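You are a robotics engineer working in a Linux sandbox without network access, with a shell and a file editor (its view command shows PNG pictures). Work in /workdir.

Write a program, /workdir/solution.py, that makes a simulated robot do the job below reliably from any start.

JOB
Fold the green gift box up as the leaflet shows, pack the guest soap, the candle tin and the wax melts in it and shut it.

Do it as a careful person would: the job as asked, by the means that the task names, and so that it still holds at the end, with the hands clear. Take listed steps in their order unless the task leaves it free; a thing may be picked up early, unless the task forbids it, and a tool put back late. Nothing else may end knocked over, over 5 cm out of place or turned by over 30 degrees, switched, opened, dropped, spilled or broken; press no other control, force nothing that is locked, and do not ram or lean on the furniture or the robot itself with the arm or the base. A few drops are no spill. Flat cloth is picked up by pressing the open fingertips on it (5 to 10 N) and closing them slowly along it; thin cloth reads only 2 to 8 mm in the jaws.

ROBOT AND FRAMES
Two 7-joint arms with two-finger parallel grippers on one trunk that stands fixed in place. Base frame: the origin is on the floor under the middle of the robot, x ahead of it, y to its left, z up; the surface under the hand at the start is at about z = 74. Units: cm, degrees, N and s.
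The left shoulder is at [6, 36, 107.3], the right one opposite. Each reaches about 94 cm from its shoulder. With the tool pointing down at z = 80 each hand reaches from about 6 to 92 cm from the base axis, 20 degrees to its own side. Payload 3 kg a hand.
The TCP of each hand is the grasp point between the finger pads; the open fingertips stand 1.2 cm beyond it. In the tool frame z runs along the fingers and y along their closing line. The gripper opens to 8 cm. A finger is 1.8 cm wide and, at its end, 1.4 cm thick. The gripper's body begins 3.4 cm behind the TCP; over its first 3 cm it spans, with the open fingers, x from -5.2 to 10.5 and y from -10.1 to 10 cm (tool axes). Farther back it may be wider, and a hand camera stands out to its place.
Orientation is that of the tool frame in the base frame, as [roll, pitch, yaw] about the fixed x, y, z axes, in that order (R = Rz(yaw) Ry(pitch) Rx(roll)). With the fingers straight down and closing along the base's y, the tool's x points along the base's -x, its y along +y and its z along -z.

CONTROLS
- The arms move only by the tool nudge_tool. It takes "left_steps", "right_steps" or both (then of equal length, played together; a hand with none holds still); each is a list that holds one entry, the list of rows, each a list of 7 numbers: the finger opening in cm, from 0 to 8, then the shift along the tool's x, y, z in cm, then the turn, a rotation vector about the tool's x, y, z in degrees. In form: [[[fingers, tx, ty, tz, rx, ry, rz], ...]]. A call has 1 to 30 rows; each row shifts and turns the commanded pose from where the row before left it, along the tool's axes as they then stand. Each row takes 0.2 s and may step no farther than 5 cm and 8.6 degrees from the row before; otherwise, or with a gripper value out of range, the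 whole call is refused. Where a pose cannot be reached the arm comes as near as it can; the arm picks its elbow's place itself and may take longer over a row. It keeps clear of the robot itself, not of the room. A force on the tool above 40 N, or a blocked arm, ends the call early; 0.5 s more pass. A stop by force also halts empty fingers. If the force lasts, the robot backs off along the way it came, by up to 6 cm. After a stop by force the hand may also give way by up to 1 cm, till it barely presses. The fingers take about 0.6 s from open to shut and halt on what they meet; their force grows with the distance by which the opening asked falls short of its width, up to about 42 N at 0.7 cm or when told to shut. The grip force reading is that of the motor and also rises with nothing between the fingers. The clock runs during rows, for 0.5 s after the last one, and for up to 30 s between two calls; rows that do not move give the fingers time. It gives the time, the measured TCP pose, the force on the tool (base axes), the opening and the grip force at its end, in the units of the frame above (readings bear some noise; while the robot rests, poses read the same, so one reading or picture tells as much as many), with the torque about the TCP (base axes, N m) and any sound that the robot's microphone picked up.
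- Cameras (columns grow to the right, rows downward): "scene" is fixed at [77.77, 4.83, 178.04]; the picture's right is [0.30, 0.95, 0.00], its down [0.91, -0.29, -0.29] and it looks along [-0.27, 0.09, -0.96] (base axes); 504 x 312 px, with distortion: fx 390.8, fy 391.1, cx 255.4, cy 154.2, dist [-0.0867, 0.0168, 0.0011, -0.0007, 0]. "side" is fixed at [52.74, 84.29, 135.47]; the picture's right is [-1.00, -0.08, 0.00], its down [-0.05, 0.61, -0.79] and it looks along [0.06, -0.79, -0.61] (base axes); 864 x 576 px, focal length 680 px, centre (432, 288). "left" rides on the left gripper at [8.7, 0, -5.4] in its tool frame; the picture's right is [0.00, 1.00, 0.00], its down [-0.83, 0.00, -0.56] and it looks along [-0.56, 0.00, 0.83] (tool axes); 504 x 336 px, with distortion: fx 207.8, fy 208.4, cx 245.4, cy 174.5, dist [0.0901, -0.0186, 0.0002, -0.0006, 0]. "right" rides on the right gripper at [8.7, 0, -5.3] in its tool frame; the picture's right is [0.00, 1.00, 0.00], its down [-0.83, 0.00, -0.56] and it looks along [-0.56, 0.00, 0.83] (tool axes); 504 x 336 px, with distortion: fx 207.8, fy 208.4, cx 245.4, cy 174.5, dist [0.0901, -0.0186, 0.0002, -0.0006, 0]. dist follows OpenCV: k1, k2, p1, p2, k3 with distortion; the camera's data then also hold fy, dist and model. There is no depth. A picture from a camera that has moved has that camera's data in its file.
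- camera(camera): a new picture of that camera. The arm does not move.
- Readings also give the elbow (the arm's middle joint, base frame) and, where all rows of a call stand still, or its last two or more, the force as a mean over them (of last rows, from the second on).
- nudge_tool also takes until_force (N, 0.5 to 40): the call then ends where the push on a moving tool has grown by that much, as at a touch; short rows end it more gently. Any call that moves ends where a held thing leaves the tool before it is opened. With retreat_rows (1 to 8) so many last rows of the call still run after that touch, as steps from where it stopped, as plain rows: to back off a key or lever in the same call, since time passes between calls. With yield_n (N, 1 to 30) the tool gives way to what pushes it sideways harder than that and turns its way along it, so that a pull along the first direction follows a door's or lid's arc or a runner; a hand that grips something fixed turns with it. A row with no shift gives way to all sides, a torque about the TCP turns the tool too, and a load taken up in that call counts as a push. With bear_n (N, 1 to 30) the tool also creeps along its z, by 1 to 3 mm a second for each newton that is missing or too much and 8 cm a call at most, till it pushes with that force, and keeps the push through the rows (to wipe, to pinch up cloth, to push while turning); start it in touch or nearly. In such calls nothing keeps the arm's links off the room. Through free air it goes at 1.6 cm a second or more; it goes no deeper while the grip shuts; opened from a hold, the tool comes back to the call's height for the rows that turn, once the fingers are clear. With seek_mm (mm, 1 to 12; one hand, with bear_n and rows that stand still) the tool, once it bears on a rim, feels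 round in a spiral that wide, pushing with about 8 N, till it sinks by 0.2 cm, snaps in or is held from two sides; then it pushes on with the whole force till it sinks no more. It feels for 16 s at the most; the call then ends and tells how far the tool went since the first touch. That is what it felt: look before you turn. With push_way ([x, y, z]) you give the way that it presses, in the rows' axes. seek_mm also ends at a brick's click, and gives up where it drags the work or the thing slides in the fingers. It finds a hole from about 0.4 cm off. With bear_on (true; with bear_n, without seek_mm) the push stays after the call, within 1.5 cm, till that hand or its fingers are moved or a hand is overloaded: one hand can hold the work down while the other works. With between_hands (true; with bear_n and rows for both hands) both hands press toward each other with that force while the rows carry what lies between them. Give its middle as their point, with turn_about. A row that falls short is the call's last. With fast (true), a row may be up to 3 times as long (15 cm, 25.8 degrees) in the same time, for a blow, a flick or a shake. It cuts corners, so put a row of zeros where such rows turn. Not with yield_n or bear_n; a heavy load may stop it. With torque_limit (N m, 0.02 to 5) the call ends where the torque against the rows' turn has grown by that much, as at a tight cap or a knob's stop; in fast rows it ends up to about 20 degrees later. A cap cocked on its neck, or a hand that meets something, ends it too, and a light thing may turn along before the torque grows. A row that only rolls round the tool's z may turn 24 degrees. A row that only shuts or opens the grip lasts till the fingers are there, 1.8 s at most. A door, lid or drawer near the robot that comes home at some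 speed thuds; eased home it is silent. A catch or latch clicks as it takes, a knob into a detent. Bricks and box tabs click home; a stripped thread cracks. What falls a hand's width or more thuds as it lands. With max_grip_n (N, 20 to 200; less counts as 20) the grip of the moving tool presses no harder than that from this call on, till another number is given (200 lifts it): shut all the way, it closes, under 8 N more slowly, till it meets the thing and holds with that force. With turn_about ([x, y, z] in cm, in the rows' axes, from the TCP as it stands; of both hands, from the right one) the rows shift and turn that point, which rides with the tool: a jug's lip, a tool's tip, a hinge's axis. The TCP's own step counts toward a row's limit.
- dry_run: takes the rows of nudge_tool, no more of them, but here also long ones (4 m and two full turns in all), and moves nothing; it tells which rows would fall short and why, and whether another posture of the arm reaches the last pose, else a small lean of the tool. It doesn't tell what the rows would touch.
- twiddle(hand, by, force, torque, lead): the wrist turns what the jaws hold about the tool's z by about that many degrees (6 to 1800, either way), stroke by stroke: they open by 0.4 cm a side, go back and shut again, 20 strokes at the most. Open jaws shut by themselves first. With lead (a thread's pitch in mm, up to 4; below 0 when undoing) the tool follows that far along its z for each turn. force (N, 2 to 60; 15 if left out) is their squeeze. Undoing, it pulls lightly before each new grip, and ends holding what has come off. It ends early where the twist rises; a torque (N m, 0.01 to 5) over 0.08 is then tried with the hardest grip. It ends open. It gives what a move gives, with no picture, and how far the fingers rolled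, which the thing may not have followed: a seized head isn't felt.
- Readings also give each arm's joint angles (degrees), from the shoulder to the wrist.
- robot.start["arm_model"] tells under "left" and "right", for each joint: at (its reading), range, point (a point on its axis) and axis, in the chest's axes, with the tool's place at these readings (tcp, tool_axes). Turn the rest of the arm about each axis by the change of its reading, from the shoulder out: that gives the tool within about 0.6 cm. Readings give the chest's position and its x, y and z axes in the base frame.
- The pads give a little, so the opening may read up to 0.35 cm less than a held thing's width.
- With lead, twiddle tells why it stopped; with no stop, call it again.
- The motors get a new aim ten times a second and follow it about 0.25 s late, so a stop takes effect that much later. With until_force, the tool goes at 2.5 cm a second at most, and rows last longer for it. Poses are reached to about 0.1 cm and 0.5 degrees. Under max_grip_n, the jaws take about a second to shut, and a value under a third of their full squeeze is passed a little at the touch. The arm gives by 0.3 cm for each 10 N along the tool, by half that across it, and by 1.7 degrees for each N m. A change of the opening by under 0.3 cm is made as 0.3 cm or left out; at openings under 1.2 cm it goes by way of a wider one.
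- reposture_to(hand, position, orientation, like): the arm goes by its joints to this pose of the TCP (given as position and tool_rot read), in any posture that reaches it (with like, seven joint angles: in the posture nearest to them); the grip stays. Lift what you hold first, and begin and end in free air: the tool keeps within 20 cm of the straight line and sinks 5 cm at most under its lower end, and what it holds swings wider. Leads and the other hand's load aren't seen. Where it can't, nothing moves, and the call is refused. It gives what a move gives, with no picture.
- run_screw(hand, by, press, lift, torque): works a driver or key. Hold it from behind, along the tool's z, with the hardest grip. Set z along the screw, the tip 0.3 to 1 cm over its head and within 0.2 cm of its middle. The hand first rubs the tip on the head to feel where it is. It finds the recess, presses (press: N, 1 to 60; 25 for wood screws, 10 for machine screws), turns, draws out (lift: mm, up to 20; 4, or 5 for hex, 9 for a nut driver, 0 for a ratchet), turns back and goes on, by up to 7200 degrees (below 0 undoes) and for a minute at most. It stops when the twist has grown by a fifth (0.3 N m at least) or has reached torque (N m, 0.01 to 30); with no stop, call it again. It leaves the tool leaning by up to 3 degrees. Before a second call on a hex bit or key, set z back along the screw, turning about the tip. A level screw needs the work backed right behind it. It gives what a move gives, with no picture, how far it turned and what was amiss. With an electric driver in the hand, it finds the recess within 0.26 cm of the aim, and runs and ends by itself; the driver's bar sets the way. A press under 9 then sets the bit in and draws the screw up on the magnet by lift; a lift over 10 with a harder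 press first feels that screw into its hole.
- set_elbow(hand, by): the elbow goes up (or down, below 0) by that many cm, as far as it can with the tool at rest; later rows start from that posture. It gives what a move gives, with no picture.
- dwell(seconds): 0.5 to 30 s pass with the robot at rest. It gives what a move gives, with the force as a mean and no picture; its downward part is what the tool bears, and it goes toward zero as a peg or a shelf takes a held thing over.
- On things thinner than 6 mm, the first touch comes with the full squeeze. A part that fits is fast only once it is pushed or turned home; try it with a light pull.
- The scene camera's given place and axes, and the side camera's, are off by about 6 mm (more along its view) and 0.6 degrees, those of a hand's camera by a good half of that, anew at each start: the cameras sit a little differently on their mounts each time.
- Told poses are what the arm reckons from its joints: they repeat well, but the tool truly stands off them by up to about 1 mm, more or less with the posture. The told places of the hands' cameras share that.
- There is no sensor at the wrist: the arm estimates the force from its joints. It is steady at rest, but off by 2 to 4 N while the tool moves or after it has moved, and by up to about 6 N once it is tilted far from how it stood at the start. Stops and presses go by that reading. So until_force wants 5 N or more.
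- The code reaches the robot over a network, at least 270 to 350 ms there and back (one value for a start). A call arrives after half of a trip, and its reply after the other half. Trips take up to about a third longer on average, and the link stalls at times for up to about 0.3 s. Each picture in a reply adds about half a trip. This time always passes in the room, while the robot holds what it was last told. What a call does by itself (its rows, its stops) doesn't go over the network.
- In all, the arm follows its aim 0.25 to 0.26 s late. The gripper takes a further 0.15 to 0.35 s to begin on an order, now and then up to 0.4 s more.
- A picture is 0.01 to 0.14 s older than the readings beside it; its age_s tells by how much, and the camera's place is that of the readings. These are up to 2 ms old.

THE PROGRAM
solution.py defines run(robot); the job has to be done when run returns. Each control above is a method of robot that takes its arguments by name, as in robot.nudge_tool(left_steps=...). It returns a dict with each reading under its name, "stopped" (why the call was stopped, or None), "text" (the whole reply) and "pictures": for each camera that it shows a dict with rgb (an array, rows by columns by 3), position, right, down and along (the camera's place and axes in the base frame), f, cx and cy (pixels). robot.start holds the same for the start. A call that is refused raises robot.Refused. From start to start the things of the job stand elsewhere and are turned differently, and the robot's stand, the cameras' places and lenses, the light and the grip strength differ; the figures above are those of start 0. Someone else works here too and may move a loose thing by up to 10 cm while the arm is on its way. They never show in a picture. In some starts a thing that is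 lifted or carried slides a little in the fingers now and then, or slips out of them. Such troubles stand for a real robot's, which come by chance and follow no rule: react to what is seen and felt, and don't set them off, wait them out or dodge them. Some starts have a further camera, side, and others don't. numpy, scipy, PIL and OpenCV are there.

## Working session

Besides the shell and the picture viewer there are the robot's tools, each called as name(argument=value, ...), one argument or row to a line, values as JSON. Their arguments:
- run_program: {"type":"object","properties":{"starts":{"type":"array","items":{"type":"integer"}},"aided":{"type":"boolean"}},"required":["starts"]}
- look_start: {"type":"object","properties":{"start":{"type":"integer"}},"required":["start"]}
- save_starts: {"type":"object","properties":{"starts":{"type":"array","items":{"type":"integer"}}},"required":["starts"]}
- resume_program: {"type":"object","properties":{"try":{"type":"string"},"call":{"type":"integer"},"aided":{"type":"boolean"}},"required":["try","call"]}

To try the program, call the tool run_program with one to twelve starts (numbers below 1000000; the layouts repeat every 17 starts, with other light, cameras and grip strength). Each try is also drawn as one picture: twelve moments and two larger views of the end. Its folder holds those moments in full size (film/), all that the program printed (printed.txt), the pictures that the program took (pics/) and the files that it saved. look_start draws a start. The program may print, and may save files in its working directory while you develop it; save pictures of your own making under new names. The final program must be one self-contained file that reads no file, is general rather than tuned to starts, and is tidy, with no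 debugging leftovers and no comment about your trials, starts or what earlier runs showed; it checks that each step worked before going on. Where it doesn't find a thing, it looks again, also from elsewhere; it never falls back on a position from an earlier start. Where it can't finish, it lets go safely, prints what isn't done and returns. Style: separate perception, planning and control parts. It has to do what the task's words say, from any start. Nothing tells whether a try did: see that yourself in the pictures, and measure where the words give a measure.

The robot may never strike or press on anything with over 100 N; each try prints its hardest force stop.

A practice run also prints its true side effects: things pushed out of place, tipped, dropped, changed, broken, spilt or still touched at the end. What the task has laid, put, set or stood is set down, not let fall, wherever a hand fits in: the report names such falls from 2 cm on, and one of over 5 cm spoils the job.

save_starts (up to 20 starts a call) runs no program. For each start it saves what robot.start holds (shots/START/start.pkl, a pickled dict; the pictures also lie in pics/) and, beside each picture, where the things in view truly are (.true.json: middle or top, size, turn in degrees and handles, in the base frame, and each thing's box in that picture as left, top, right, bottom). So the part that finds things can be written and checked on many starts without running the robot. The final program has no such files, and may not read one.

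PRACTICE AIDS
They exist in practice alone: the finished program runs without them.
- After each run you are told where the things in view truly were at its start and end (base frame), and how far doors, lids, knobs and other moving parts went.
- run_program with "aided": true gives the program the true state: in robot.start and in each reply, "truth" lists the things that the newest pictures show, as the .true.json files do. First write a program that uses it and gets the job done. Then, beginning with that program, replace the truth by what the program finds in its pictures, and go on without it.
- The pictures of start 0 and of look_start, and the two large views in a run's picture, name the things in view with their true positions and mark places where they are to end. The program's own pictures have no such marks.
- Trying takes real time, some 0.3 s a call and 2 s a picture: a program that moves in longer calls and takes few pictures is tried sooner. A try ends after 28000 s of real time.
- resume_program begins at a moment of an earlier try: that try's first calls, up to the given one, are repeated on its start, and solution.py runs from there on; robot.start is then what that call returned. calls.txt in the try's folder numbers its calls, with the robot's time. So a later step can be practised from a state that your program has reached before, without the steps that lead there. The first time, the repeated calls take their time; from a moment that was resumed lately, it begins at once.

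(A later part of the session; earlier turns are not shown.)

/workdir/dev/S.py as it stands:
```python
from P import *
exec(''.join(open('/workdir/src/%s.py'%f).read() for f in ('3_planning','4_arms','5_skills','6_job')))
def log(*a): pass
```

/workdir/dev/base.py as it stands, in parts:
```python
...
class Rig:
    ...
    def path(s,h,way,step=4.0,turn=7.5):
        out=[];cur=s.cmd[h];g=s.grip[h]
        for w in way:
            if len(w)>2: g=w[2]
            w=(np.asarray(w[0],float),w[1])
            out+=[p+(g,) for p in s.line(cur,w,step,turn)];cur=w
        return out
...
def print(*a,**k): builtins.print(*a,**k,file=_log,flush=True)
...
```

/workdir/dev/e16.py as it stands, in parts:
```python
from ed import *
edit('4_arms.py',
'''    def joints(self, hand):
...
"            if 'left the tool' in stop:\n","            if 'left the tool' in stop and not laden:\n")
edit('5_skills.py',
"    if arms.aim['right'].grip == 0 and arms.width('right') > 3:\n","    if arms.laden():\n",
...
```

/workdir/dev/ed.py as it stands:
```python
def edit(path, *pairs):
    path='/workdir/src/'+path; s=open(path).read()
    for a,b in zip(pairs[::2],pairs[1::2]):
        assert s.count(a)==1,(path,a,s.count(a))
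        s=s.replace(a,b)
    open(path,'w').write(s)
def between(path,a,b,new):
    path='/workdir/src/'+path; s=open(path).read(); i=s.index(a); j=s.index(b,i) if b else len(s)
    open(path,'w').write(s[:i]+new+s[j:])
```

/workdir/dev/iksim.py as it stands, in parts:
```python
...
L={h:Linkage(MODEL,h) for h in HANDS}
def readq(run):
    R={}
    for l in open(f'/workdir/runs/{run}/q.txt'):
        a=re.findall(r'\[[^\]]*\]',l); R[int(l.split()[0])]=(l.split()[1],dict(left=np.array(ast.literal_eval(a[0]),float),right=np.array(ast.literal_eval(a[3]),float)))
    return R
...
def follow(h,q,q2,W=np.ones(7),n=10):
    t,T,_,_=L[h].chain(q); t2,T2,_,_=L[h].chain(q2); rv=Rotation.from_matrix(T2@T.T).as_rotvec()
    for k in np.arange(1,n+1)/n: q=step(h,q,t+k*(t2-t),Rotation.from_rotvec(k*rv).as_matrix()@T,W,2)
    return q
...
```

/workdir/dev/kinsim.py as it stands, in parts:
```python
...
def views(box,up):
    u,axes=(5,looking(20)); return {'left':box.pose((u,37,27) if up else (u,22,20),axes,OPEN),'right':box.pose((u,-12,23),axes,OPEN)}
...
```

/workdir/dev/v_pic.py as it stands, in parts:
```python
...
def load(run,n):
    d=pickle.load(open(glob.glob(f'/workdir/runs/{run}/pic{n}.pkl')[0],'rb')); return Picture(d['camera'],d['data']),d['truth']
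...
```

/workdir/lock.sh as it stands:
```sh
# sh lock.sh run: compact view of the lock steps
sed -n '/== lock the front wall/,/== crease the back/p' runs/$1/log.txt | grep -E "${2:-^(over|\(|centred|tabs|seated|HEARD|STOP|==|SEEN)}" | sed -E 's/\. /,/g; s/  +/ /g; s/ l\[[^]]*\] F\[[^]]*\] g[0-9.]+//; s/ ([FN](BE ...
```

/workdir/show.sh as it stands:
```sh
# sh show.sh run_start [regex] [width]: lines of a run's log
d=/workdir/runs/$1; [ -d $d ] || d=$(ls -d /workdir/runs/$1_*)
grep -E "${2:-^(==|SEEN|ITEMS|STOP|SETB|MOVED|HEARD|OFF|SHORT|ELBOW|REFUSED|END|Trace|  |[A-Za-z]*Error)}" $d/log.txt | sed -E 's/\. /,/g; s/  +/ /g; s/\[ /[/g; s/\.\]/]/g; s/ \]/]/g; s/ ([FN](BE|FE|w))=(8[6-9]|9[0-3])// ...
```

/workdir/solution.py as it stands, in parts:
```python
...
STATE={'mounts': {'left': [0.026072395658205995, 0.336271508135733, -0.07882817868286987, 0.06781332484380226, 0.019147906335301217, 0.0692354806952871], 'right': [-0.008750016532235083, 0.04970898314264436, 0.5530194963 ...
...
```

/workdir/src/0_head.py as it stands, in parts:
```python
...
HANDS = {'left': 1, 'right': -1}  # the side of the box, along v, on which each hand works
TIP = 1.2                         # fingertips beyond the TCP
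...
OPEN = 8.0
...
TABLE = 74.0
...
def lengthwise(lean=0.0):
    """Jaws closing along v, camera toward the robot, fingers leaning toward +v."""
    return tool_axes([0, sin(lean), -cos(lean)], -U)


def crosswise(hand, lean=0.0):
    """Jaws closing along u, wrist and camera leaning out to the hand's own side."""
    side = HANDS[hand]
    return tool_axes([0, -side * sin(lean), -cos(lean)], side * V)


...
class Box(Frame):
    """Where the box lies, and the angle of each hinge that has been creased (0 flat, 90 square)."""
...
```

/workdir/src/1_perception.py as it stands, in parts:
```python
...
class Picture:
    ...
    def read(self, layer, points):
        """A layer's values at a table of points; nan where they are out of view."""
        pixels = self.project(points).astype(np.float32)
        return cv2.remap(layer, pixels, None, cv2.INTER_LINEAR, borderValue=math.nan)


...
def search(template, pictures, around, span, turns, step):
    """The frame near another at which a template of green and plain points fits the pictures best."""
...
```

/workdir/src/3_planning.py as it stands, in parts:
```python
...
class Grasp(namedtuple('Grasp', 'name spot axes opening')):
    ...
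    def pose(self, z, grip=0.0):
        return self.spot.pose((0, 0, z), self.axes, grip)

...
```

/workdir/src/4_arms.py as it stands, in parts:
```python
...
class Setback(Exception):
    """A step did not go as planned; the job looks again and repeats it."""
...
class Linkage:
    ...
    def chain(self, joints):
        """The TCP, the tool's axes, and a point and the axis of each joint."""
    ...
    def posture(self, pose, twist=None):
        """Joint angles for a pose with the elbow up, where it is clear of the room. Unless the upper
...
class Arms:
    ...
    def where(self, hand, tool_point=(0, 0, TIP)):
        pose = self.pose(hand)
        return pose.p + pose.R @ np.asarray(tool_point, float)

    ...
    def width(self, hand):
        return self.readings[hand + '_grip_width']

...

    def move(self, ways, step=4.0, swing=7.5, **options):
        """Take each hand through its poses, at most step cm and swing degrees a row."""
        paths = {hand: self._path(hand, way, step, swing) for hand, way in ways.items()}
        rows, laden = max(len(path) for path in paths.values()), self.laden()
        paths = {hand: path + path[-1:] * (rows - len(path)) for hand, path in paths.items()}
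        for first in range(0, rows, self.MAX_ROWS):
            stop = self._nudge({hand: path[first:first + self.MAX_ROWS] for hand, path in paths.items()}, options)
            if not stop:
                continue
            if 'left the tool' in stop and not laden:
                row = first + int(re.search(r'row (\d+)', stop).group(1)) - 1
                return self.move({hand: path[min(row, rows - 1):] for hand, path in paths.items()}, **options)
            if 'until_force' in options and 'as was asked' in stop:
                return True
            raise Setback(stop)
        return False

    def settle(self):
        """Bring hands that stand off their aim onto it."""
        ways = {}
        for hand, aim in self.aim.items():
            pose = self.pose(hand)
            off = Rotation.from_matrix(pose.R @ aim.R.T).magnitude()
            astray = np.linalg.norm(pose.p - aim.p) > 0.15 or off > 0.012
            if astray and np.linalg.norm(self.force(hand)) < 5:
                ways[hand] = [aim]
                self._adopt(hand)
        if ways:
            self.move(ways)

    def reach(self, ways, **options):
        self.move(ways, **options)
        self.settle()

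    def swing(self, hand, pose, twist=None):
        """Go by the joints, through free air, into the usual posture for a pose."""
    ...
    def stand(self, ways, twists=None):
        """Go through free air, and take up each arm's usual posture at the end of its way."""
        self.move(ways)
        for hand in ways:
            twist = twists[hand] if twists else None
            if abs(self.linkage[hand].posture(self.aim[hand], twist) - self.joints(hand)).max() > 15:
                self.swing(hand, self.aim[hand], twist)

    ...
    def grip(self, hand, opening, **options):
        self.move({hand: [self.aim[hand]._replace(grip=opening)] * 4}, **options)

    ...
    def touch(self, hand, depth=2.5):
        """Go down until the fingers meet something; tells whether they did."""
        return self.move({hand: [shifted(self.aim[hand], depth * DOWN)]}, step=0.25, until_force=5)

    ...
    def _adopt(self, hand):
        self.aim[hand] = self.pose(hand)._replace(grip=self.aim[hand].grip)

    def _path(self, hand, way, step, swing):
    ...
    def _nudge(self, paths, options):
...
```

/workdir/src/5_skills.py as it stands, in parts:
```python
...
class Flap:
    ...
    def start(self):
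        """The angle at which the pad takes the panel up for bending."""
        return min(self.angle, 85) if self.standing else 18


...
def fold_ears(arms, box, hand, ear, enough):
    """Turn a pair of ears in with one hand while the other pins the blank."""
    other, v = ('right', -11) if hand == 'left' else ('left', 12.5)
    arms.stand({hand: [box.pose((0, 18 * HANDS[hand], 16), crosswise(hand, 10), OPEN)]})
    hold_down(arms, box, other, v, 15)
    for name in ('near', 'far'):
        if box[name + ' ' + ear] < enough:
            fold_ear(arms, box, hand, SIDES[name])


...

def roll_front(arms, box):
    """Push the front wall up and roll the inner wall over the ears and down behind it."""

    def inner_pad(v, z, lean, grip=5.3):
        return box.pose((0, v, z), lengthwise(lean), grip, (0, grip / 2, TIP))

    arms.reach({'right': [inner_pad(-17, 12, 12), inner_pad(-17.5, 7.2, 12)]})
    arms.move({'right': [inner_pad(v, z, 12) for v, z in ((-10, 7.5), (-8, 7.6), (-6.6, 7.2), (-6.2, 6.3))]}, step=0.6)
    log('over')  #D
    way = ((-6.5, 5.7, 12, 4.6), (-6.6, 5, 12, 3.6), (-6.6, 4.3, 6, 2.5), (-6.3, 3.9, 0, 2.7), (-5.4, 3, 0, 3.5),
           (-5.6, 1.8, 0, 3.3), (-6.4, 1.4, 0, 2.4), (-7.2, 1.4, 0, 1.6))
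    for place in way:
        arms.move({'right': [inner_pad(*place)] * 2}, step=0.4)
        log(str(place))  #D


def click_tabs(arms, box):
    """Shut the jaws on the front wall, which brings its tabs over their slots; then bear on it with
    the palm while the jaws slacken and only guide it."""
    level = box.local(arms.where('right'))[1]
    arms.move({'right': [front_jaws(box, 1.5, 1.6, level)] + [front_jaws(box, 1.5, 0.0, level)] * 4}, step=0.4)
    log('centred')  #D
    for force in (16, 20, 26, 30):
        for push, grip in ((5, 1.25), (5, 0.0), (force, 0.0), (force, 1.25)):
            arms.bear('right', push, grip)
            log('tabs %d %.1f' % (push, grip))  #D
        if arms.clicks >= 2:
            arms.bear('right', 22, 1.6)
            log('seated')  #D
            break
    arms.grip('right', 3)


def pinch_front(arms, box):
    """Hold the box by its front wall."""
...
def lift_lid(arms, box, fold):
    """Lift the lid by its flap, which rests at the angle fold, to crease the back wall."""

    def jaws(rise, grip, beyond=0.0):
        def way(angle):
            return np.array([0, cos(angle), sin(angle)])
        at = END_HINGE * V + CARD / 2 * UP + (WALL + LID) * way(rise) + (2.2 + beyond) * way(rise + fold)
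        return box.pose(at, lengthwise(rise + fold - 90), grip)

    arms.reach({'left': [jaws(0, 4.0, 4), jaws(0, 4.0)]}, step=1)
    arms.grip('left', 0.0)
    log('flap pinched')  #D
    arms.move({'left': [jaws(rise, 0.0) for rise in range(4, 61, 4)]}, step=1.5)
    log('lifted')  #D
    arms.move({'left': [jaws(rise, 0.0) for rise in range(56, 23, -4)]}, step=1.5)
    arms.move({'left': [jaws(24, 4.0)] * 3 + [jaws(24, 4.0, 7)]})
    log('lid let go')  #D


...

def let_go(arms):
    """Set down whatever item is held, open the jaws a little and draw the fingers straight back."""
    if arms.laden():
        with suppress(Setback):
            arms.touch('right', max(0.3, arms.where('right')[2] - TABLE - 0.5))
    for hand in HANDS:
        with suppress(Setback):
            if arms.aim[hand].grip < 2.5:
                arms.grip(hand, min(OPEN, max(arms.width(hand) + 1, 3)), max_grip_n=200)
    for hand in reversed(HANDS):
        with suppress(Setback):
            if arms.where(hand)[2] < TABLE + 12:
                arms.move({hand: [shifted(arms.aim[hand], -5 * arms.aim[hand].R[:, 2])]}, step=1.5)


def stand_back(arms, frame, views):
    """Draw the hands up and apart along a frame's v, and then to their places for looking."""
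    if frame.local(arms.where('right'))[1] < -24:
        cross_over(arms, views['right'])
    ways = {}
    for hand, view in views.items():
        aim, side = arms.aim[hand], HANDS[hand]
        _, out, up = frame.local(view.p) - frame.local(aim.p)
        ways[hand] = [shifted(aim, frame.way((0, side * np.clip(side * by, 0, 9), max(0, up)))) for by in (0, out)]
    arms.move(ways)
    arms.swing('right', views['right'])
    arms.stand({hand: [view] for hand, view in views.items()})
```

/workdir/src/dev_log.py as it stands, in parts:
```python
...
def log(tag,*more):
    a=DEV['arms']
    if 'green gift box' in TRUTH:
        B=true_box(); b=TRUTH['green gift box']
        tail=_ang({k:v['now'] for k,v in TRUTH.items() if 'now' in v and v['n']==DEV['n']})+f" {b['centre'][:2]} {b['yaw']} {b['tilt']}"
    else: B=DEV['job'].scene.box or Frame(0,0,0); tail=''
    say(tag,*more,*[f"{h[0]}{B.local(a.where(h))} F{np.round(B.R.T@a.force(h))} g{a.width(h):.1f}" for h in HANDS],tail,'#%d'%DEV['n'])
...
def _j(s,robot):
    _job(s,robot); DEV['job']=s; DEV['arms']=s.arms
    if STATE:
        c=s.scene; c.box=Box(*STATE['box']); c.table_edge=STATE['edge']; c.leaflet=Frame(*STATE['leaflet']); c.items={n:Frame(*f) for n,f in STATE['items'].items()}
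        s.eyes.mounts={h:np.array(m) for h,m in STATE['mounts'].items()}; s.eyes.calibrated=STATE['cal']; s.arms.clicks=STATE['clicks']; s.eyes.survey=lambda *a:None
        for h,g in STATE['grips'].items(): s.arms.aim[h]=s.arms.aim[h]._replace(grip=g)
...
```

```bash
cd /workdir; cat > q.sh <<'E'
# sh q.sh run from to [l|r]: joint angles per call
sed 's/, /,/g' runs/$1/q.txt | awk -v a=$2 -v b=$3 -v h=${4:-l} '$1>=a && $1<=b {s=(h=="l")?$3" "$5:$6" "$7" "$8; if (s!=p) print $1,substr($2,1,1),s; p=s}' | paste - - -
E
for r in 088_start13 088_start1 087_start6; do n=$(grep -m1 '== turn the back ears' runs/$r/log.txt | sed 's/.*#\([0-9]*\).*/\1/'); echo $r; sh q.sh $r $n $((n+17)); done; cat dev/iksim.py
```

```text
088_start13
156 n [18,-7,0,155,19,30,-87] p[45,22,91]	158 n [18,-7,0,154,19,30,-87] p[45,22,91]	160 n [41,1,3,167,101,15,-145] p[29,18,81]
161 n [41,1,3,167,100,16,-144] p[29,17,81]	162 n [41,17,4,148,92,14,-135] p[37,9,79]	163 n [41,17,4,147,92,15,-135] p[37,9,79]
164 n [37,14,1,154,94,17,-144] p[36,15,79]	165 n [37,0,0,161,72,19,-122] p[36,15,85]	166 n [26,30,-10,120,51,35,-116] p[61,17,81]
167 n [33,29,-3,128,60,24,-116] p[53,9,79]	168 n [32,28,-2,128,61,23,-116] p[53,9,79]	169 n [29,27,-6,131,62,26,-123] p[54,15,79]
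170 n [31,18,-9,134,52,30,-114] p[54,15,85]	171 n [26,-3,-17,138,30,46,-103] p[54,24,98]	
088_start1
220 n [22,2,-8,143,20,33,-92] p[52,23,91]	221 n [22,2,-8,143,19,33,-92] p[52,23,91]	224 n [30,5,3,160,85,18,-140] p[36,19,81]
225 n [30,5,2,160,83,19,-138] p[36,19,81]	226 n [-4,25,38,145,54,5,-114] p[44,11,79]	227 n [-3,25,36,145,53,6,-113] p[44,11,79]
228 n [-15,23,41,150,56,7,-123] p[43,17,79]	229 n [-15,8,41,153,53,19,-115] p[44,17,85]	230 n [-6,39,20,108,18,33,-96] p[68,19,81]
231 n [-6,38,19,108,18,32,-96] p[68,19,81]	232 n [-1,37,24,120,21,20,-91] p[60,11,79]	233 n [-1,36,24,121,21,19,-92] p[60,11,79]
234 n [-7,35,24,123,22,21,-99] p[61,17,79]	235 n [-8,26,25,125,23,27,-96] p[61,17,85]	236 n [-17,8,23,125,26,48,-102] p[61,26,98]
087_start6
150 n [22,2,-7,144,18,32,-86] p[51,23,91]	155 n [31,6,5,159,88,16,-136] p[36,17,81]	156 n [-4,27,39,145,51,2,-106] p[44,10,79]
157 n [-3,27,38,144,50,2,-106] p[45,10,79]	158 n [-18,25,46,150,54,1,-115] p[43,16,79]	159 n [-20,9,49,153,54,14,-109] p[43,16,85]
160 n [-9,38,22,111,16,30,-92] p[68,20,81]	161 n [-1,37,24,121,20,18,-87] p[60,11,79]	162 n [-1,37,24,121,20,17,-87] p[60,11,79]
163 n [-9,35,26,124,20,19,-93] p[61,17,79]	164 n [-9,26,26,126,23,25,-92] p[61,17,85]	165 n [-18,6,24,128,27,46,-98] p[60,26,98]
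166 r [-18,6,24,127,27,46,-98] p[60,26,98]		
from S import *
import ast
exec(open('/workdir/src/dev_log.py').read().split('\nMODEL=')[-1].join(['MODEL=','']))
L={h:Linkage(MODEL,h) for h in HANDS}
def readq(run):
    R={}
    for l in open(f'/workdir/runs/{run}/q.txt'):
        a=re.findall(r'\[[^\]]*\]',l); R[int(l.split()[0])]=(l.split()[1],dict(left=np.array(ast.literal_eval(a[0]),float),right=np.array(ast.literal_eval(a[3]),float)))
    return R
def step(h,q,p,R,W=np.ones(7),it=3):
    for _ in range(it):
        t,T,pts,ax=L[h].chain(q); J=np.vstack([np.cross(ax,t-pts).T/100,ax.T])
        e=np.r_[(p-t)/100,Rotation.from_matrix(R@T.T).as_rotvec()]
        q=q+np.degrees(W*(J.T@np.linalg.solve((J*W)@J.T+1e-5*np.eye(6),e)))
    return q
def follow(h,q,q2,W=np.ones(7),n=10):
    t,T,_,_=L[h].chain(q); t2,T2,_,_=L[h].chain(q2); rv=Rotation.from_matrix(T2@T.T).as_rotvec()
    for k in np.arange(1,n+1)/n: q=step(h,q,t+k*(t2-t),Rotation.from_rotvec(k*rv).as_matrix()@T,W,2)
    return q
if __name__=='__main__':
    R=readq('086_start13')
    for a,b in [(121,122),(123,126),(126,127),(128,129),(129,130),(135,136),(136,137),(137,138),(138,139),(139,140),(140,141)]:
        for h in HANDS:
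            q,q2=R[a][1][h],R[b][1][h]; print(a,h[0],q.astype(int),q2.astype(int),'pred',follow(h,q,q2).round().astype(int))
```

```bash
cd /workdir/dev; cat > t_ear.py <<'E'
from iksim import *
for run,pairs in [('088_start1',[(221,224),(225,226),(227,228),(228,229),(229,230)]),('088_start13',[(161,162)]),('088_start0',[(181,182),(183,184)])]:
    R=readq(run)
    for a,b in pairs:
        q,q2=R[a][1]['left'],R[b][1]['left']; print(run[-3:],a,q.astype(int),q2.astype(int),'pred',follow('left',q,q2).round().astype(int))
def sv(q):
    t,T,pts,ax=L['left'].chain(q); J=np.vstack([np.cross(ax,t-pts).T/40,ax.T]); return np.linalg.svd(J)[1][-1]
for x,yaw in ((45,0),(50,6),(54,4)):
    box=Box(x,4.5,yaw)
    for lean in (22,10):
        for tw in (-70,-45,-25,0,40):
            o=[]
            for u,v,z in ((-16,12.5,6),(-8,4.3,3.8),(-9.5,11,3.8),(16,12.5,6)):
                p=box.pose((u,v,z),crosswise('left',lean),6); q=L['left'].posture(p,tw); e=np.linalg.norm(L['left'].chain(q)[0]-p.p)
                o.append('%s %.2f%s'%(str(q.round().astype(int).tolist()).replace(' ',''),sv(q),'!'*int(e>.2)))
            print(x,lean,tw,*o)
E
python3 t_ear.py
```

```text
rt1 221 [ 22   2  -8 143  19  33 -92] [  30    5    3  160   85   18 -140] pred [  30    5    3  160   85   18 -140]
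rt1 225 [  30    5    2  160   83   19 -138] [  -4   25   38  145   54    5 -114] pred [  33   20    3  142   76   17 -128]
rt1 227 [  -3   25   36  145   53    6 -113] [ -15   23   41  150   56    7 -123] pred [ -14   23   40  150   57    7 -124]
rt1 228 [ -15   23   41  150   56    7 -123] [ -15    8   41  153   53   19 -115] pred [ -15    8   41  153   53   19 -115]
rt1 229 [ -15    8   41  153   53   19 -115] [ -6  39  20 108  18  33 -96] pred [ -5  39  19 108  19  33 -97]
t13 161 [  41    1    3  167  100   16 -144] [  41   17    4  148   92   14 -135] pred [  42   17    3  148   92   14 -135]
rt0 181 [  39    4    2  162   99   15 -140] [ -18   43   58  131  116  -19 -176] pred [  39   20    1  143   88   15 -130]
rt0 183 [ -18   44   58  130  116  -20 -176] [ -29   40   61  139  114  -16 -179] pred [ -29   40   60  139  116  -16 -181]
45 22 -70 [115,3,-70,167,102,19,-145] 0.12 [118,48,-70,150,106,56,-127] 0.35 [112,36,-70,157,104,49,-138] 0.27 [77,64,-70,117,93,75,-129] 0.44
45 22 -45 [89,2,-45,167,102,17,-145] 0.15 [91,23,-45,149,97,30,-133] 0.25 [84,17,-45,156,98,28,-143] 0.23 [58,40,-45,118,73,50,-126] 0.41
45 22 -25 [69,1,-25,167,102,16,-146] 0.15 [70,18,-25,148,95,22,-134] 0.21 [63,13,-25,156,96,22,-144] 0.20 [40,32,-25,119,60,40,-121] 0.37
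45 22 0 [44,1,0,166,102,16,-146] 0.15 [45,17,0,148,92,15,-135] 0.17 [38,12,0,156,95,17,-145] 0.17 [17,29,0,121,44,31,-112] 0.33
45 22 40 [4,1,40,166,102,15,-146] 0.13 [4,21,40,148,85,3,-134] 0.09 [-3,16,40,155,92,8,-146] 0.11 [-26,38,40,124,-4,23,-80] 0.39
45 10 -70 [123,7,-70,168,81,12,-117] 0.07 [122,52,-70,148,94,51,-113] 0.36 [119,41,-70,156,94,44,-123] 0.28 [81,65,-70,116,84,67,-121] 0.43
45 10 -45 [97,3,-45,168,77,8,-114] 0.07 [95,25,-45,148,78,23,-111] 0.20 [91,19,-45,156,82,20,-122] 0.17 [62,41,-45,118,59,44,-113] 0.39
45 10 -25 [77,2,-25,168,76,7,-113] 0.08 [74,19,-25,149,69,15,-106] 0.16 [70,14,-25,157,76,13,-119] 0.14 [43,32,-25,119,42,34,-104] 0.36
45 10 0 [51,2,0,169,74,6,-113] 0.08 [48,16,0,151,55,8,-96] 0.13 [43,12,0,158,68,8,-114] 0.11 [18,29,0,121,21,28,-90] 0.36
45 10 40 [11,2,40,169,72,5,-111] 0.09 [-15,25,40,151,-55,8,-14] 0.14 [-6,15,39,164,18,-1,-77] 0.14 [-24,38,40,121,-28,29,-56] 0.39
50 22 -70 [115,15,-70,162,102,27,-135] 0.16 [114,56,-70,144,107,60,-120] 0.41 [110,45,-70,152,105,54,-130] 0.33 [72,67,-70,112,95,75,-123] 0.44
50 22 -45 [89,7,-45,161,101,19,-138] 0.18 [87,28,-45,143,96,32,-126] 0.27 [82,21,-45,151,97,30,-136] 0.25 [55,44,-45,113,74,51,-121] 0.40
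50 22 -25 [68,6,-25,161,101,17,-139] 0.16 [67,22,-25,142,91,23,-127] 0.22 [62,17,-25,150,95,23,-137] 0.21 [37,36,-25,114,60,41,-116] 0.37
50 22 0 [43,5,0,161,100,15,-140] 0.15 [42,20,0,142,87,15,-126] 0.17 [36,15,0,150,92,16,-138] 0.17 [14,32,0,116,43,31,-107] 0.34
50 22 40 [2,7,40,160,101,10,-142] 0.12 [1,25,40,145,69,0,-117] 0.11 [-5,20,40,150,86,5,-138] 0.10 [-28,42,40,118,-9,24,-72] 0.40
50 10 -70 [121,19,-70,161,84,23,-112] 0.14 [116,58,-70,141,94,56,-107] 0.41 [115,49,-70,150,94,50,-117] 0.34 [75,68,-70,110,84,69,-115] 0.42
50 10 -45 [94,8,-45,162,74,12,-107] 0.10 [91,29,-45,142,75,27,-104] 0.24 [87,23,-45,150,79,23,-114] 0.19 [58,44,-45,112,60,46,-108] 0.39
50 10 -25 [73,6,-25,163,70,9,-104] 0.09 [70,22,-25,143,63,17,-98] 0.19 [66,17,-25,151,70,15,-110] 0.15 [40,36,-25,114,42,36,-99] 0.37
50 10 0 [47,5,0,164,65,7,-101] 0.09 [43,20,0,146,44,10,-84] 0.17 [40,15,0,153,58,8,-102] 0.13 [16,32,0,116,19,30,-85] 0.37
50 10 40 [5,6,40,166,53,3,-92] 0.09 [-15,29,40,145,-51,12,-13] 0.18 [-24,24,40,154,-55,7,-17] 0.13 [-25,42,40,115,-30,32,-52] 0.39
54 22 -70 [108,24,-70,157,96,37,-134] 0.20 [107,60,-70,138,105,65,-121] 0.46 [103,52,-70,146,102,61,-131] 0.39 [66,72,-70,101,95,78,-121] 0.41
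54 22 -45 [82,11,-45,157,91,24,-135] 0.19 [82,32,-45,137,90,36,-125] 0.30 [77,26,-45,145,90,34,-134] 0.28 [51,50,-45,102,72,56,-119] 0.38
54 22 -25 [62,9,-25,157,89,20,-135] 0.18 [62,25,-25,137,84,26,-124] 0.24 [57,20,-25,145,86,26,-134] 0.23 [35,42,-25,103,57,45,-114] 0.37
54 22 0 [36,8,0,157,87,17,-135] 0.16 [37,23,0,138,76,17,-121] 0.19 [31,18,0,146,80,18,-132] 0.19 [13,38,0,105,38,36,-104] 0.35
54 22 40 [-4,10,40,157,83,11,-134] 0.13 [-7,29,40,144,32,1,-91] 0.22 [-10,23,40,148,61,5,-121] 0.14 [-26,48,40,107,-13,30,-72] 0.38
54 10 -70 [114,28,-70,156,82,33,-116] 0.20 [109,61,-70,135,92,59,-110] 0.45 [108,54,-70,144,92,55,-119] 0.40 [69,72,-70,99,84,72,-114] 0.39
54 10 -45 [87,12,-45,157,68,17,-109] 0.13 [85,33,-45,136,71,31,-106] 0.28 [82,27,-45,145,74,27,-115] 0.23 [53,51,-45,101,59,51,-108] 0.37
54 10 -25 [66,9,-25,158,61,12,-104] 0.12 [65,25,-25,138,58,21,-98] 0.23 [61,20,-25,146,63,18,-109] 0.19 [37,42,-25,103,41,42,-99] 0.36
54 10 0 [39,8,0,160,53,9,-99] 0.12 [38,22,0,141,36,13,-83] 0.21 [34,18,0,148,46,11,-98] 0.17 [15,38,0,105,17,35,-85] 0.37
54 10 40 [-6,9,40,163,26,4,-79] 0.11 [-16,32,40,140,-45,15,-24] 0.23 [-24,26,40,149,-43,10,-31] 0.18 [-23,48,40,104,-31,38,-55] 0.36
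```

```bash
cd /workdir/dev; cat > e17.py <<'E'
from ed import *
between('4_arms.py',"    def move(self, ways","    def settle(self):",'''    def move(self, ways, step=4.0, swing=7.5, elbow_up=False, **options):
        """Take each hand through its poses, at most step cm and swing degrees a row; tells whether it
        stopped at a touch. An arm that runs out of reach raises its elbow, once, and goes on."""
        paths = {hand: self._path(hand, way, step, swing) for hand, way in ways.items()}
        rows, laden = max(len(path) for path in paths.values()), self.laden()
        paths = {hand: path + path[-1:] * (rows - len(path)) for hand, path in paths.items()}
        for first in range(0, rows, self.MAX_ROWS):
            stop = self._nudge({hand: path[first:first + self.MAX_ROWS] for hand, path in paths.items()}, options)
            if not stop:
                continue
            if 'until_force' in options and 'as was asked' in stop:
                return True
            stuck = [hand for hand in paths if hand + ' hand out of reach' in stop and not elbow_up]
            if not stuck and (laden or 'left the tool' not in stop):
                raise Setback(stop)
            for hand in stuck:
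                self.readings = self.robot.set_elbow(hand=hand, by=20)
                self._adopt(hand)
            row = min(first + int(re.search(r'row (\\d+)', stop).group(1)), rows) - 1
            return self.move({hand: path[row:] for hand, path in paths.items()}, step, swing, elbow_up or bool(stuck), **options)
        return False

''')
edit('5_skills.py',
"    arms.stand({hand: [box.pose((0, 18 * HANDS[hand], 16), crosswise(hand, 10), OPEN)]})\n",
"    arms.stand({hand: [box.pose((0, 18 * HANDS[hand], 16), crosswise(hand, 10), OPEN)]}, {'left': -40, 'right': None})\n",
"    arms.grip('right', 3)\n\n\ndef pinch_front","    arms.grip('right', OPEN)\n\n\ndef pinch_front",
"for force in (16, 20, 26, 30):","for force in (18, 24, 30, 30):")
between('5_skills.py',"def roll_front(arms, box):","def click_tabs(",'''def roll_front(arms, box):
    """Push the front wall up and roll the inner wall over the ears and down behind it. The finger
    first presses close to the wall's top, so that both creases of the roll-over take their share."""

    def pad(side, v, z, lean, grip):
        return box.pose((0, v, z), lengthwise(lean), grip, (0, side * grip / 2, TIP))

    inner, outer = partial(pad, 1), partial(pad, -1)
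    if box['inner wall'] < 40:
        arms.reach({'right': [inner(-17, 12, 20, 5.3), inner(-17.5, 6.8, 20, 5.3)]})
        arms.move({'right': [inner(-9.5, 6.8, 20, 5.3), inner(-7.2, 6.6, 20, 5.3)]}, step=0.6)
        log('over')  #D
        arms.move({'right': [inner(-6.9, z, 20, 5.3) for z in (5.3, 4.4, 4.4)]}, step=0.25)
    else:
        arms.reach({'right': [outer(-14, 10, 20, OPEN), outer(-14, 3.7, 20, OPEN)]})
        arms.move({'right': [outer(-9.2, 3.7, 20, OPEN)] + [outer(-9.3, 3.7, 20, 3.0)] * 4}, step=0.5)
    log('(pressed')  #D
    for place in ((-6.6, 4.1, 10, 3.4), (-6.2, 3.9, 0, 2.8), (-5.4, 3, 0, 3.5), (-5.6, 1.8, 0, 3.3),
                  (-6.4, 1.4, 0, 2.4), (-7.2, 1.4, 0, 1.6)):
        arms.move({'right': [inner(*place)] * 2}, step=0.4)
        log(str(place))  #D


''')
between('5_skills.py',"def let_go(arms):","    for hand in reversed(HANDS):",'''def let_go(arms):
    """Set down whatever item is held, let go of the card and draw the fingers straight back."""
    if arms.laden():
        with suppress(Setback):
            arms.touch('right', max(0.3, arms.where('right')[2] - TABLE - 0.5))
        with suppress(Setback):
            arms.grip('right', min(OPEN, arms.width('right') + 1))
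    else:
        for hand in HANDS:
            with suppress(Setback):
                if 0.15 < arms.width(hand) < 4.2:
                    arms.grip(hand, OPEN)
''')
E
python3 e17.py; grep -n "max_grip_n" ../src/*.py; grep -m1 '== turn the back' ../runs/088_start0/log.txt
```

```text
../src/5_skills.py:461:    arms.move({'right': [grasp.pose(z)] * 7}, max_grip_n=20)
../src/5_skills.py:484:    arms.move({'right': [grasp.pose(OVER_WALLS + 1, opening)]}, step=1.5, max_grip_n=200)
== turn the back ears in 0 #175 t=362
```

```bash
cd /workdir/dev; python3 - <<'E'
from ed import *
edit('5_skills.py',", step=1.5, max_grip_n=200)",", step=1.5)","    arms.move(ways)\n    arms.swing('right', views['right'])","    arms.move(ways, max_grip_n=200)\n    arms.swing('right', views['right'])")
edit('dev_log.py',"    if STATE:\n","    STATE=STATES[min(STATES,key=lambda t:abs(t-robot.start['clock']))] if STATES and robot.start['clock']>1 else None\n    if STATE:\n")
E
cd ..; cat > build.sh <<'E'
# sh build.sh [run:call ...] [extra.py]: dev build, optionally with the states saved at those calls (chosen by the clock)
cd /workdir
cat src/0_head.py src/1_perception.py src/3_planning.py src/4_arms.py src/5_skills.py src/6_job.py src/dev_log.py > solution.py
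python3 - "$@" >> solution.py <<'P'
import sys,glob,pickle,re
S={}; extra=''
for a in sys.argv[1:]:
    if a.endswith('.py'): extra+=open(a).read(); continue
    r,n=a.split(':'); d=glob.glob('runs/%s'%r)[0]
    s=pickle.load(open(d+'/state%s.pkl'%n,'rb'))
    s['mounts']={h:m.tolist() for h,m in s['mounts'].items()}; s['cal']=any(s['mounts']['left']); s['edge']=float(s['edge']); s['grips']={h:float(g) for h,g in s['grips'].items()}
    S[int(re.search(r'#%s t=(\d+)'%n,open(d+'/log.txt').read()).group(1))]=s
print('STATES=%r'%S); print(extra)
P
python3 -m py_compile solution.py
E
sh build.sh 088_start0:175 088_start1:340 088_start3:260; grep -o "^STATES={[0-9]*" solution.py
```

```text
STATES={362
```

resume_program(
  try="088_start0",
  call=175,
  aided=true,
)

```text
start 0: the program ran to its end; ended at 450 s after 41 calls; force stops 0; side effects: none; picture: runs/091_start0/film.png
truly, at the start (base frame, cm): green gift box middle [54.9, 8.1, 74.1], turned 4.0 degrees; guest soap middle [69.3, -9.3, 75.1], turned -18.0 degrees; green gift box inside top [54.9, 8.3, 74.3], turned 4.0 degrees; candle tin middle [51.2, -20.0, 75.1], turned -138.0 degrees; wax melts middle [61.3, -27.9, 75.0], turned -2.0 degrees; green gift box right back ear middle [64.7, 20.0, 74.1], turned to 0.0 degrees (shut 90.0, open 0.0); green gift box back wall middle [54.1, 19.2, 74.1], turned to -0.0 degrees (shut 90.0, open 0.0); green gift box right lid wing middle [62.9, 30.9, 74.1], turned to 0.0 degrees (shut 90.0, open 0.0); gift box leaflet middle [83.7, 25.0, 87.3], turned -107.0 degrees; green gift box lid middle [53.3, 29.9, 74.1], turned to 0.0 degrees (shut 90.0, open 0.0); green gift box right side middle [65.5, 8.9, 74.1], turned to -0.0 degrees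 (shut 90.0, open 0.0); green gift box left back ear middle [43.5, 18.4, 74.1], turned to 0.0 degrees (shut 90.0, open 0.0); green gift box left lid wing middle [43.7, 29.5, 74.1], turned to 0.0 degrees (shut 90.0, open 0.0); green gift box lid flap middle [52.6, 40.0, 74.1], turned to 0.0 degrees (shut 90.0, open 0.0); green gift box left side middle [44.2, 7.3, 74.1], turned to -0.0 degrees (shut 90.0, open 0.0); green gift box inner wall middle [56.1, -8.7, 74.1], turned to 0.0 degrees (shut 90.0, open 0.0)
truly, at the end (base frame, cm): green gift box middle [49.7, 2.9, 74.2], turned 8.0 degrees; guest soap middle [72.2, -22.9, 75.1], turned -18.0 degrees; green gift box inside top [49.6, 3.1, 74.3], turned 8.0 degrees; candle tin middle [50.1, -25.1, 75.1], turned -138.0 degrees; wax melts middle [61.3, -27.9, 75.0], turned -2.0 degrees; green gift box right back ear middle [57.0, 15.1, 76.5], turned to -5.2 degrees (shut 90.0, open 0.0); green gift box left back ear middle [42.5, 10.4, 77.3], turned to 88.6 degrees (shut 90.0, open 0.0); green gift box back wall middle [48.2, 14.0, 74.1], turned to -0.0 degrees (shut 90.0, open 0.0); green gift box right lid wing middle [54.3, 25.9, 76.1], turned to 90.2 degrees (shut 90.0, open 0.0); green gift box lid middle [46.8, 24.5, 74.1], turned to 0.0 degrees (shut 90.0, open 0.0); green gift box right front ear middle [60.0, -7.0, 76.5], turned to -5.2 degrees (shut 90.0, open 0.0); green gift box front wall middle [51.2, -8.2, 74.2], turned to 0.0 degrees (shut 90.0, open 0.0); green gift box left front ear middle [42.4, -9.4, 76.5], turned to -1.0 degrees (shut 90.0, open 0.0); green gift box wall top middle [51.5, -11.0, 74.2], turned to -0.1 degrees (shut 90.0, open 0.0); green gift box left lid wing middle [39.1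, 23.8, 76.1], turned to 90.2 degrees (shut 90.0, open 0.0); green gift box inner wall middle [51.9, -13.8, 74.1], turned to 0.1 degrees (shut 90.0, open 0.0)
truly, parts that move: green gift box right back ear turns from 90 (shut) to 0 (open) degrees: 0 at the start, -15.9 to 0 on the way, -5.2 at the end; green gift box back wall turns from 90 (shut) to 0 (open) degrees: -0 at the start, -0 to -0 on the way, -0 at the end; green gift box right lid wing turns from 90 (shut) to 0 (open) degrees: 0 at the start, 0 to 162.9 on the way, 90.2 at the end; green gift box lid turns from 90 (shut) to 0 (open) degrees: 0 at the start, 0 to 0 on the way, 0 at the end; green gift box right side turns from 90 (shut) to 0 (open) degrees: -0 at the start, -0 to 144.6 on the way, 78.5 at the end; green gift box left back ear turns from 90 (shut) to 0 (open) degrees: 0 at the start, -10.3 to 167.3 on the way, 88.6 at the end; green gift box left lid wing turns from 90 (shut) to 0 (open) degrees: 0 at the start, 0 to 164.8 on the way, 90.2 at the end; green gift box lid flap turns from 90 (shut) to 0 (open) degrees: 0 at the start, 0 to 0.1 on the way, 0.1 at the end
Setback: left hand out of reach, approached as far as the arm can: row 1 (row 1: the arm would meet the other arm; short by 0.7 cm and 0.0 degrees)
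Setback: left hand out of reach, approached as far as the arm can: row 1 (row 1: joint 6, 7 at its end (1 is at the shoulder); short by 3.2 cm and 1.0 degrees)
Setback: left hand out of reach, approached as far as the arm can: row 1 (row 1: joint 6, 7 at its end (1 is at the shoulder); short by 1.3 cm and 1.0 degrees)
Stopped: left hand out of reach, approached as far as the arm can: row 1 (row 1: joint 6, 7 at its end (1 is at the shoulder); short by 1.8 cm and 1.0 degrees). Not done: fold the box, pack the guest soap, pack the candle tin, pack the wax melts, shut the box.
```

resume_program(
  try="088_start1",
  call=340,
  aided=true,
)

```text
start 1: the program ran to its end; ended at 1106 s after 181 calls; force stops 0; side effects: none; picture: runs/092_start1/film.png
truly, at the start (base frame, cm): green gift box middle [57.3, 4.2, 74.1], turned -13.0 degrees; guest soap middle [42.4, -15.7, 75.1], turned 46.0 degrees; green gift box inside top [57.3, 4.3, 74.3], turned -13.0 degrees; candle tin middle [71.3, -14.5, 75.1], turned -150.0 degrees; wax melts middle [74.8, -27.8, 75.0], turned -30.0 degrees; green gift box back wall middle [59.9, 15.0, 74.1], turned to -0.0 degrees (shut 90.0, open 0.0); green gift box left back ear middle [49.5, 17.4, 74.1], turned to 0.0 degrees (shut 90.0, open 0.0); green gift box inner wall middle [53.4, -12.2, 74.1], turned to 0.0 degrees (shut 90.0, open 0.0); green gift box lid middle [62.3, 25.4, 74.1], turned to 0.0 degrees (shut 90.0, open 0.0); green gift box left side middle [46.9, 6.6, 74.1], turned to 0.0 degrees (shut 90.0, open 0.0); green gift box left lid wing middle [53.0, 27.9, 74.1], turned to 0.0 degrees (shut 90.0, open 0.0); green gift box wall top middle [54.1, -9.5, 74.1], turned to -0.0 degrees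 (shut 90.0, open 0.0); green gift box right back ear middle [70.2, 12.5, 74.1], turned to 0.0 degrees (shut 90.0, open 0.0); green gift box front wall middle [54.7, -6.7, 74.1], turned to -0.0 degrees (shut 90.0, open 0.0); green gift box right lid wing middle [71.8, 23.5, 74.1], turned to 0.0 degrees (shut 90.0, open 0.0); green gift box left front ear middle [44.3, -4.3, 74.1], turned to -0.0 degrees (shut 90.0, open 0.0)
truly, at the end (base frame, cm): green gift box middle [57.3, -3.0, 74.1], turned 3.0 degrees; guest soap middle [59.5, 0.0, 75.4], turned 93.0 degrees; green gift box inside top [57.3, -2.8, 74.3], turned 3.0 degrees; candle tin middle [53.5, -0.7, 75.4], turned 122.0 degrees; wax melts middle [56.0, -6.8, 75.3], turned -87.0 degrees; green gift box wall top middle [57.7, -11.3, 79.2], turned to 83.0 degrees (shut 90.0, open 0.0); green gift box right front ear middle [62.9, -11.0, 76.7], turned to 89.6 degrees (shut 90.0, open 0.0); green gift box front wall middle [57.7, -11.6, 76.7], turned to 89.5 degrees (shut 90.0, open 0.0); green gift box lid flap middle [57.6, -10.5, 76.9], turned to 86.5 degrees (shut 90.0, open 0.0); green gift box inner wall middle [57.7, -10.9, 76.8], turned to 96.1 degrees (shut 90.0, open 0.0); green gift box lid middle [57.2, -2.2, 79.0], turned to 93.2 degrees (shut 90.0, open 0.0); green gift box left front ear middle [52.4, -11.5, 76.7], turned to 89.6 degrees (shut 90.0, open 0.0); green gift box right lid wing middle [64.9, -2.2, 77.1], turned to 90.6 degrees (shut 90.0, open 0.0); green gift box right side middle [65.4, -2.6, 76.7], turned to 89.4 degrees (shut 90.0, open 0.0); green gift box left lid wing middle [49.5, -2.9, 77.1], turned to 89.4 degrees (shut 90.0, open 0.0); green gift box left side middle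 [49.1, -3.3, 76.7], turned to 89.4 degrees (shut 90.0, open 0.0)
truly, parts that move: green gift box back wall turns from 90 (shut) to 0 (open) degrees: -0 at the start, -1.2 to 90.5 on the way, 87.5 at the end; green gift box left back ear turns from 90 (shut) to 0 (open) degrees: 0 at the start, 0 to 101.8 on the way, 89.5 at the end; green gift box inner wall turns from 90 (shut) to 0 (open) degrees: 0 at the start, 0 to 126.5 on the way, 96.1 at the end; green gift box lid turns from 90 (shut) to 0 (open) degrees: 0 at the start, -1 to 93.2 on the way, 93.2 at the end; green gift box left side turns from 90 (shut) to 0 (open) degrees: 0 at the start, 0 to 92 on the way, 89.4 at the end; green gift box left lid wing turns from 90 (shut) to 0 (open) degrees: 0 at the start, 0 to 89.8 on the way, 89.4 at the end; green gift box wall top turns from 90 (shut) to 0 (open) degrees: -0 at the start, -0 to 88 on the way, 83 at the end; green gift box right back ear turns from 90 (shut) to 0 (open) degrees: 0 at the start, 0 to 102.1 on the way, 89.4 at the end
The box is folded, packed and shut.
```

```bash
cd /workdir; ls runs | tail -2
```

```text
091_start0
092_start1
```

```bash
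cd /workdir; sh show.sh 091_start0 '.' 170 | head -30; sh q.sh 091_start0 1 24; sh q.sh 091_start0 1 12 r; sh lock.sh 092_start1 | head -40
```

```text
== turn the back ears in 0 #0 t=362
SHORT left hand out of reach, approached as far as the arm can: row 20 (row 20: the arm would meet the other arm; short by 0.7 cm and 0.0 degrees) #7
SHORT left hand out of reach, approached as far as the arm can: row 1 (row 1: the arm would meet the other arm; short by 0.7 cm and 0.0 degrees) #9
SETBACK left hand out of reach, approached as far as the arm can: row 1 (row 1: the arm would meet the other l[-7.74 6.44 3.52] F[-1, 1, 1] g6.5 r[-0.03 -10.93 0.32] F[-1
SEEN 0.92 [49.77 2.84] 7.8 FS=78 NBE=69 NS=74 err [0.07 -0.06] -0.2 FBE=5 FFE=5 #17
ITEMS w*[61.5 -28.07] -2 e0.3/0 c*[50.28 -25.26] 0 e0.2/0 g[72.24 -23,] 162 e0.1/0 #17
== turn the back ears in 1 #17 t=402
ear squeezed l[-7.66 5.16 3.48] F[-2, 2, 2] g1.2 r[0.12 -10.99 0.34] F[-2, 1,15] g7.9 FBE=-5 FFE=-5 FS=78 NBE=167 NFE=-1 [49.7, 2.9] 8.0 0 #25
SHORT left hand out of reach, approached as far as the arm can: row 4 (row 4: joint 6, 7 at its end (1 is at the shoulder); short by 3.6 cm and 0.0 degrees) #28
SHORT left hand out of reach, approached as far as the arm can: row 1 (row 1: joint 6, 7 at its end (1 is at the shoulder); short by 3.2 cm and 1.0 degrees) #30
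SETBACK left hand out of reach, approached as far as the arm can: row 1 (row 1: joint 6, 7 at its end (1 is l[2.34 12.05 8.38] F[-2, 1, 1] g6.5 r[0.12 -10.99 0.34] F[-3, 
SHORT left hand out of reach, approached as far as the arm can: row 2 (row 2: joint 6, 7 at its end (1 is at the shoulder); short by 1.4 cm and 1.0 degrees) #32
SHORT left hand out of reach, approached as far as the arm can: row 2 (row 2: joint 6, 7 at its end (1 is at the shoulder); short by 1.4 cm and 1.0 degrees) #34
SHORT left hand out of reach, approached as far as the arm can: row 1 (row 1: joint 6, 7 at its end (1 is at the shoulder); short by 2.2 cm and 1.0 degrees) #35
SHORT left hand out of reach, approached as far as the arm can: row 1 (row 1: joint 6, 7 at its end (1 is at the shoulder); short by 1.3 cm and 1.0 degrees) #37
SETBACK left hand out of reach, approached as far as the arm can: row 1 (row 1: joint 6, 7 at its end (1 is l[1.91 12.93 12.43] F[-2, 0, 0] g6.5 r[0.16 -11, 8.95] F[0, 2,
SHORT left hand out of reach, approached as far as the arm can: row 1 (row 1: joint 6, 7 at its end (1 is at the shoulder); short by 2.5 cm and 1.0 degrees) #39
SHORT left hand out of reach, approached as far as the arm can: row 1 (row 1: joint 6, 7 at its end (1 is at the shoulder); short by 1.8 cm and 1.0 degrees) #41
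STOPPED left hand out of reach, approached as far as the arm can: row 1 (row 1: joint 6, 7 at its end (1 is at the shoulder); short by 1.8 cm and 1.0 degrees) l[1.65 12.8
END t=450 real=100 l[1.65 12.86 14.2] F[-1, 2, 1] g6.5 r[0.08 -10.94 16.95] F[-1, 2, 0] g8.0 FBE=-5 FFE=-5 NFE=-1 [49.7, 2.9] 8.0 0 #41
1 n [22,-3,-6,150,18,30,-84] p[48,23,91]	2 r [49,-4,-33,150,15,29,-81] p[48,23,91]	6 n [68,4,-27,162,100,17,-140] p[33,17,81]
7 n [119,75,-75,148,116,79,-117] p[42,11,79]	11 n [122,74,-83,151,109,82,-117] p[41,13,83]	12 n [122,71,-113,156,81,93,-121] p[41,22,98]
14 n [83,76,-100,116,63,110,-31] p[53,27,98]	15 r [16,6,-8,123,6,71,11] p[53,27,98]	18 n [24,-3,-5,151,18,29,-79] p[47,21,91]
19 r [53,-4,-35,151,14,28,-76] p[47,21,91]	23 n [74,6,-27,160,104,16,-137] p[32,14,81]	24 n [-12,41,56,131,113,-18,-166] p[41,7,79]
1 n [49,23,-24,100,16,78,14] e[21,-24,133] p[56,-7,98]	3 n [53,32,-17,127,23,25,12] e[22,-19,130] p[51,-6,77]	4 n [52,34,-16,126,24,23,11] e[23,-18,129] p[51,-6,76]
5 n [52,35,-16,126,24,23,11] e[23,-18,129] p[51,-6,76]	10 n [50,28,-15,128,16,26,16] e[22,-21,132] p[51,-6,80]	12 n [54,5,-21,128,3,48,25] e[15,-29,138] p[51,-7,98]
== lock the front wall 0 #0 t=692
(pressed r[-0.11 -8.6 4.38] F[1,4,4] g3.0 FW=74 IW=80 WT=43 y-2.4 #9
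(-6.6, 4.1, 10, 3.4) r[-0.09 -8.86 4.52] F[-1, 3,14] g3.5 FW=74 IW=84 WT=39 y-2.4 #10
(-6.2, 3.9, 0, 2.8) r[-0.08 -8.45 4.65] F[-5,-2,16] g2.9 FW=78 IW=94 WT=32 y-2.4 #11
(-5.4, 3, 0, 3.5) r[-0.14 -7.94 3.11] F[-1, 0, 3] g3.5 FW=86 IW=98 WT=45 y-2.4 #12
(-5.6, 1.8, 0, 3.3) r[-0.17 -8.01 1.86] F[-1, 2, 2] g3.2 FW=88 IW=106 WT=50 y-2.4 #13
(-6.4, 1.4, 0, 2.4) r[-0.13 -8.33 1.54] F[1,3,1] g2.5 FW=90 IW=116 WT=52 y-2.4 #14
(-7.2, 1.4, 0, 1.6) r[-0.14 -8.6 1.38] F[-1, 6,-0] g1.6 FW=91 IW=122 WT=55 y-2.4 #15
centred r[-0.09 -8.39 1.5] F[-0, 1, 0] g0.9 FW=90 IW=120 WT=59 y-2.7 #17
tabs 5 1.2 r[-0.17 -8.21 1.07] F[-1, 0, 3] g1.1 FW=90 IW=118 WT=59 y-2.9 #18
tabs 5 0.0 r[-0.16 -8.31 1.05] F[-1, 1, 3] g0.9 FW=90 IW=119 WT=60 y-2.8 #19
tabs 18 0.0 r[-0.16 -8.31 1.04] F[-5,-2,19] g0.9 FW=90 IW=119 WT=60 y-2.8 #20
tabs 18 1.2 r[-0.13 -8.18 0.87] F[-4,-1,18] g1.3 FW=90 IW=106 WT=69 y-2.8 #21
STOP stopped in row 4 (right hand): the held thing left the tool; the commanded pose is now the measured one #22
tabs 5 1.2 r[-0.15 -8.15 0.91] F[1,1,4] g1.3 FW=90 IW=109 WT=66 y-2.8 #23
tabs 5 0.0 r[-0.15 -8.33 0.91] F[-1, 1, 4] g0.9 FW=90 IW=113 WT=66 y-2.6 #24
tabs 24 0.0 r[-0.13 -8.31 0.9] F[-7,-1,26] g0.9 FW=90 IW=113 WT=67 y-2.6 #25
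tabs 24 1.2 r[-0.07 -8.14 0.86] F[-6,-1,24] g1.4 FW=91 IW=106 WT=69 y-2.6 #26
tabs 5 1.2 r[-0.11 -8.22 0.91] F[0,2,5] g1.2 FW=90 IW=108 WT=68 y-2.7 #27
tabs 5 0.0 r[-0.04 -8.37 0.88] F[-1, 1, 2] g0.9 FW=90 IW=109 WT=71 y-2.6 #28
tabs 30 0.0 r[-0.12 -8.36 0.87] F[-8,-4,28] g0.9 FW=90 IW=108 WT=72 y-2.6 #29
HEARD click, click #30
tabs 30 1.2 r[-0.15 -8.21 0.67] F[-8,-1,30] g1.2 FW=90 IW=93 WT=88 y-2.6 #30
seated r[-0.14 -8.23 0.67] F[-4, 1,21] g1.6 FW=90 IW=93 WT=88 y-2.6 #31
SEEN 0.92 [57.37 -2.59] 2.6 LOCKED err [0.07 0.01] 0.6 #37
== crease the back wall 0 #37 t=768
```

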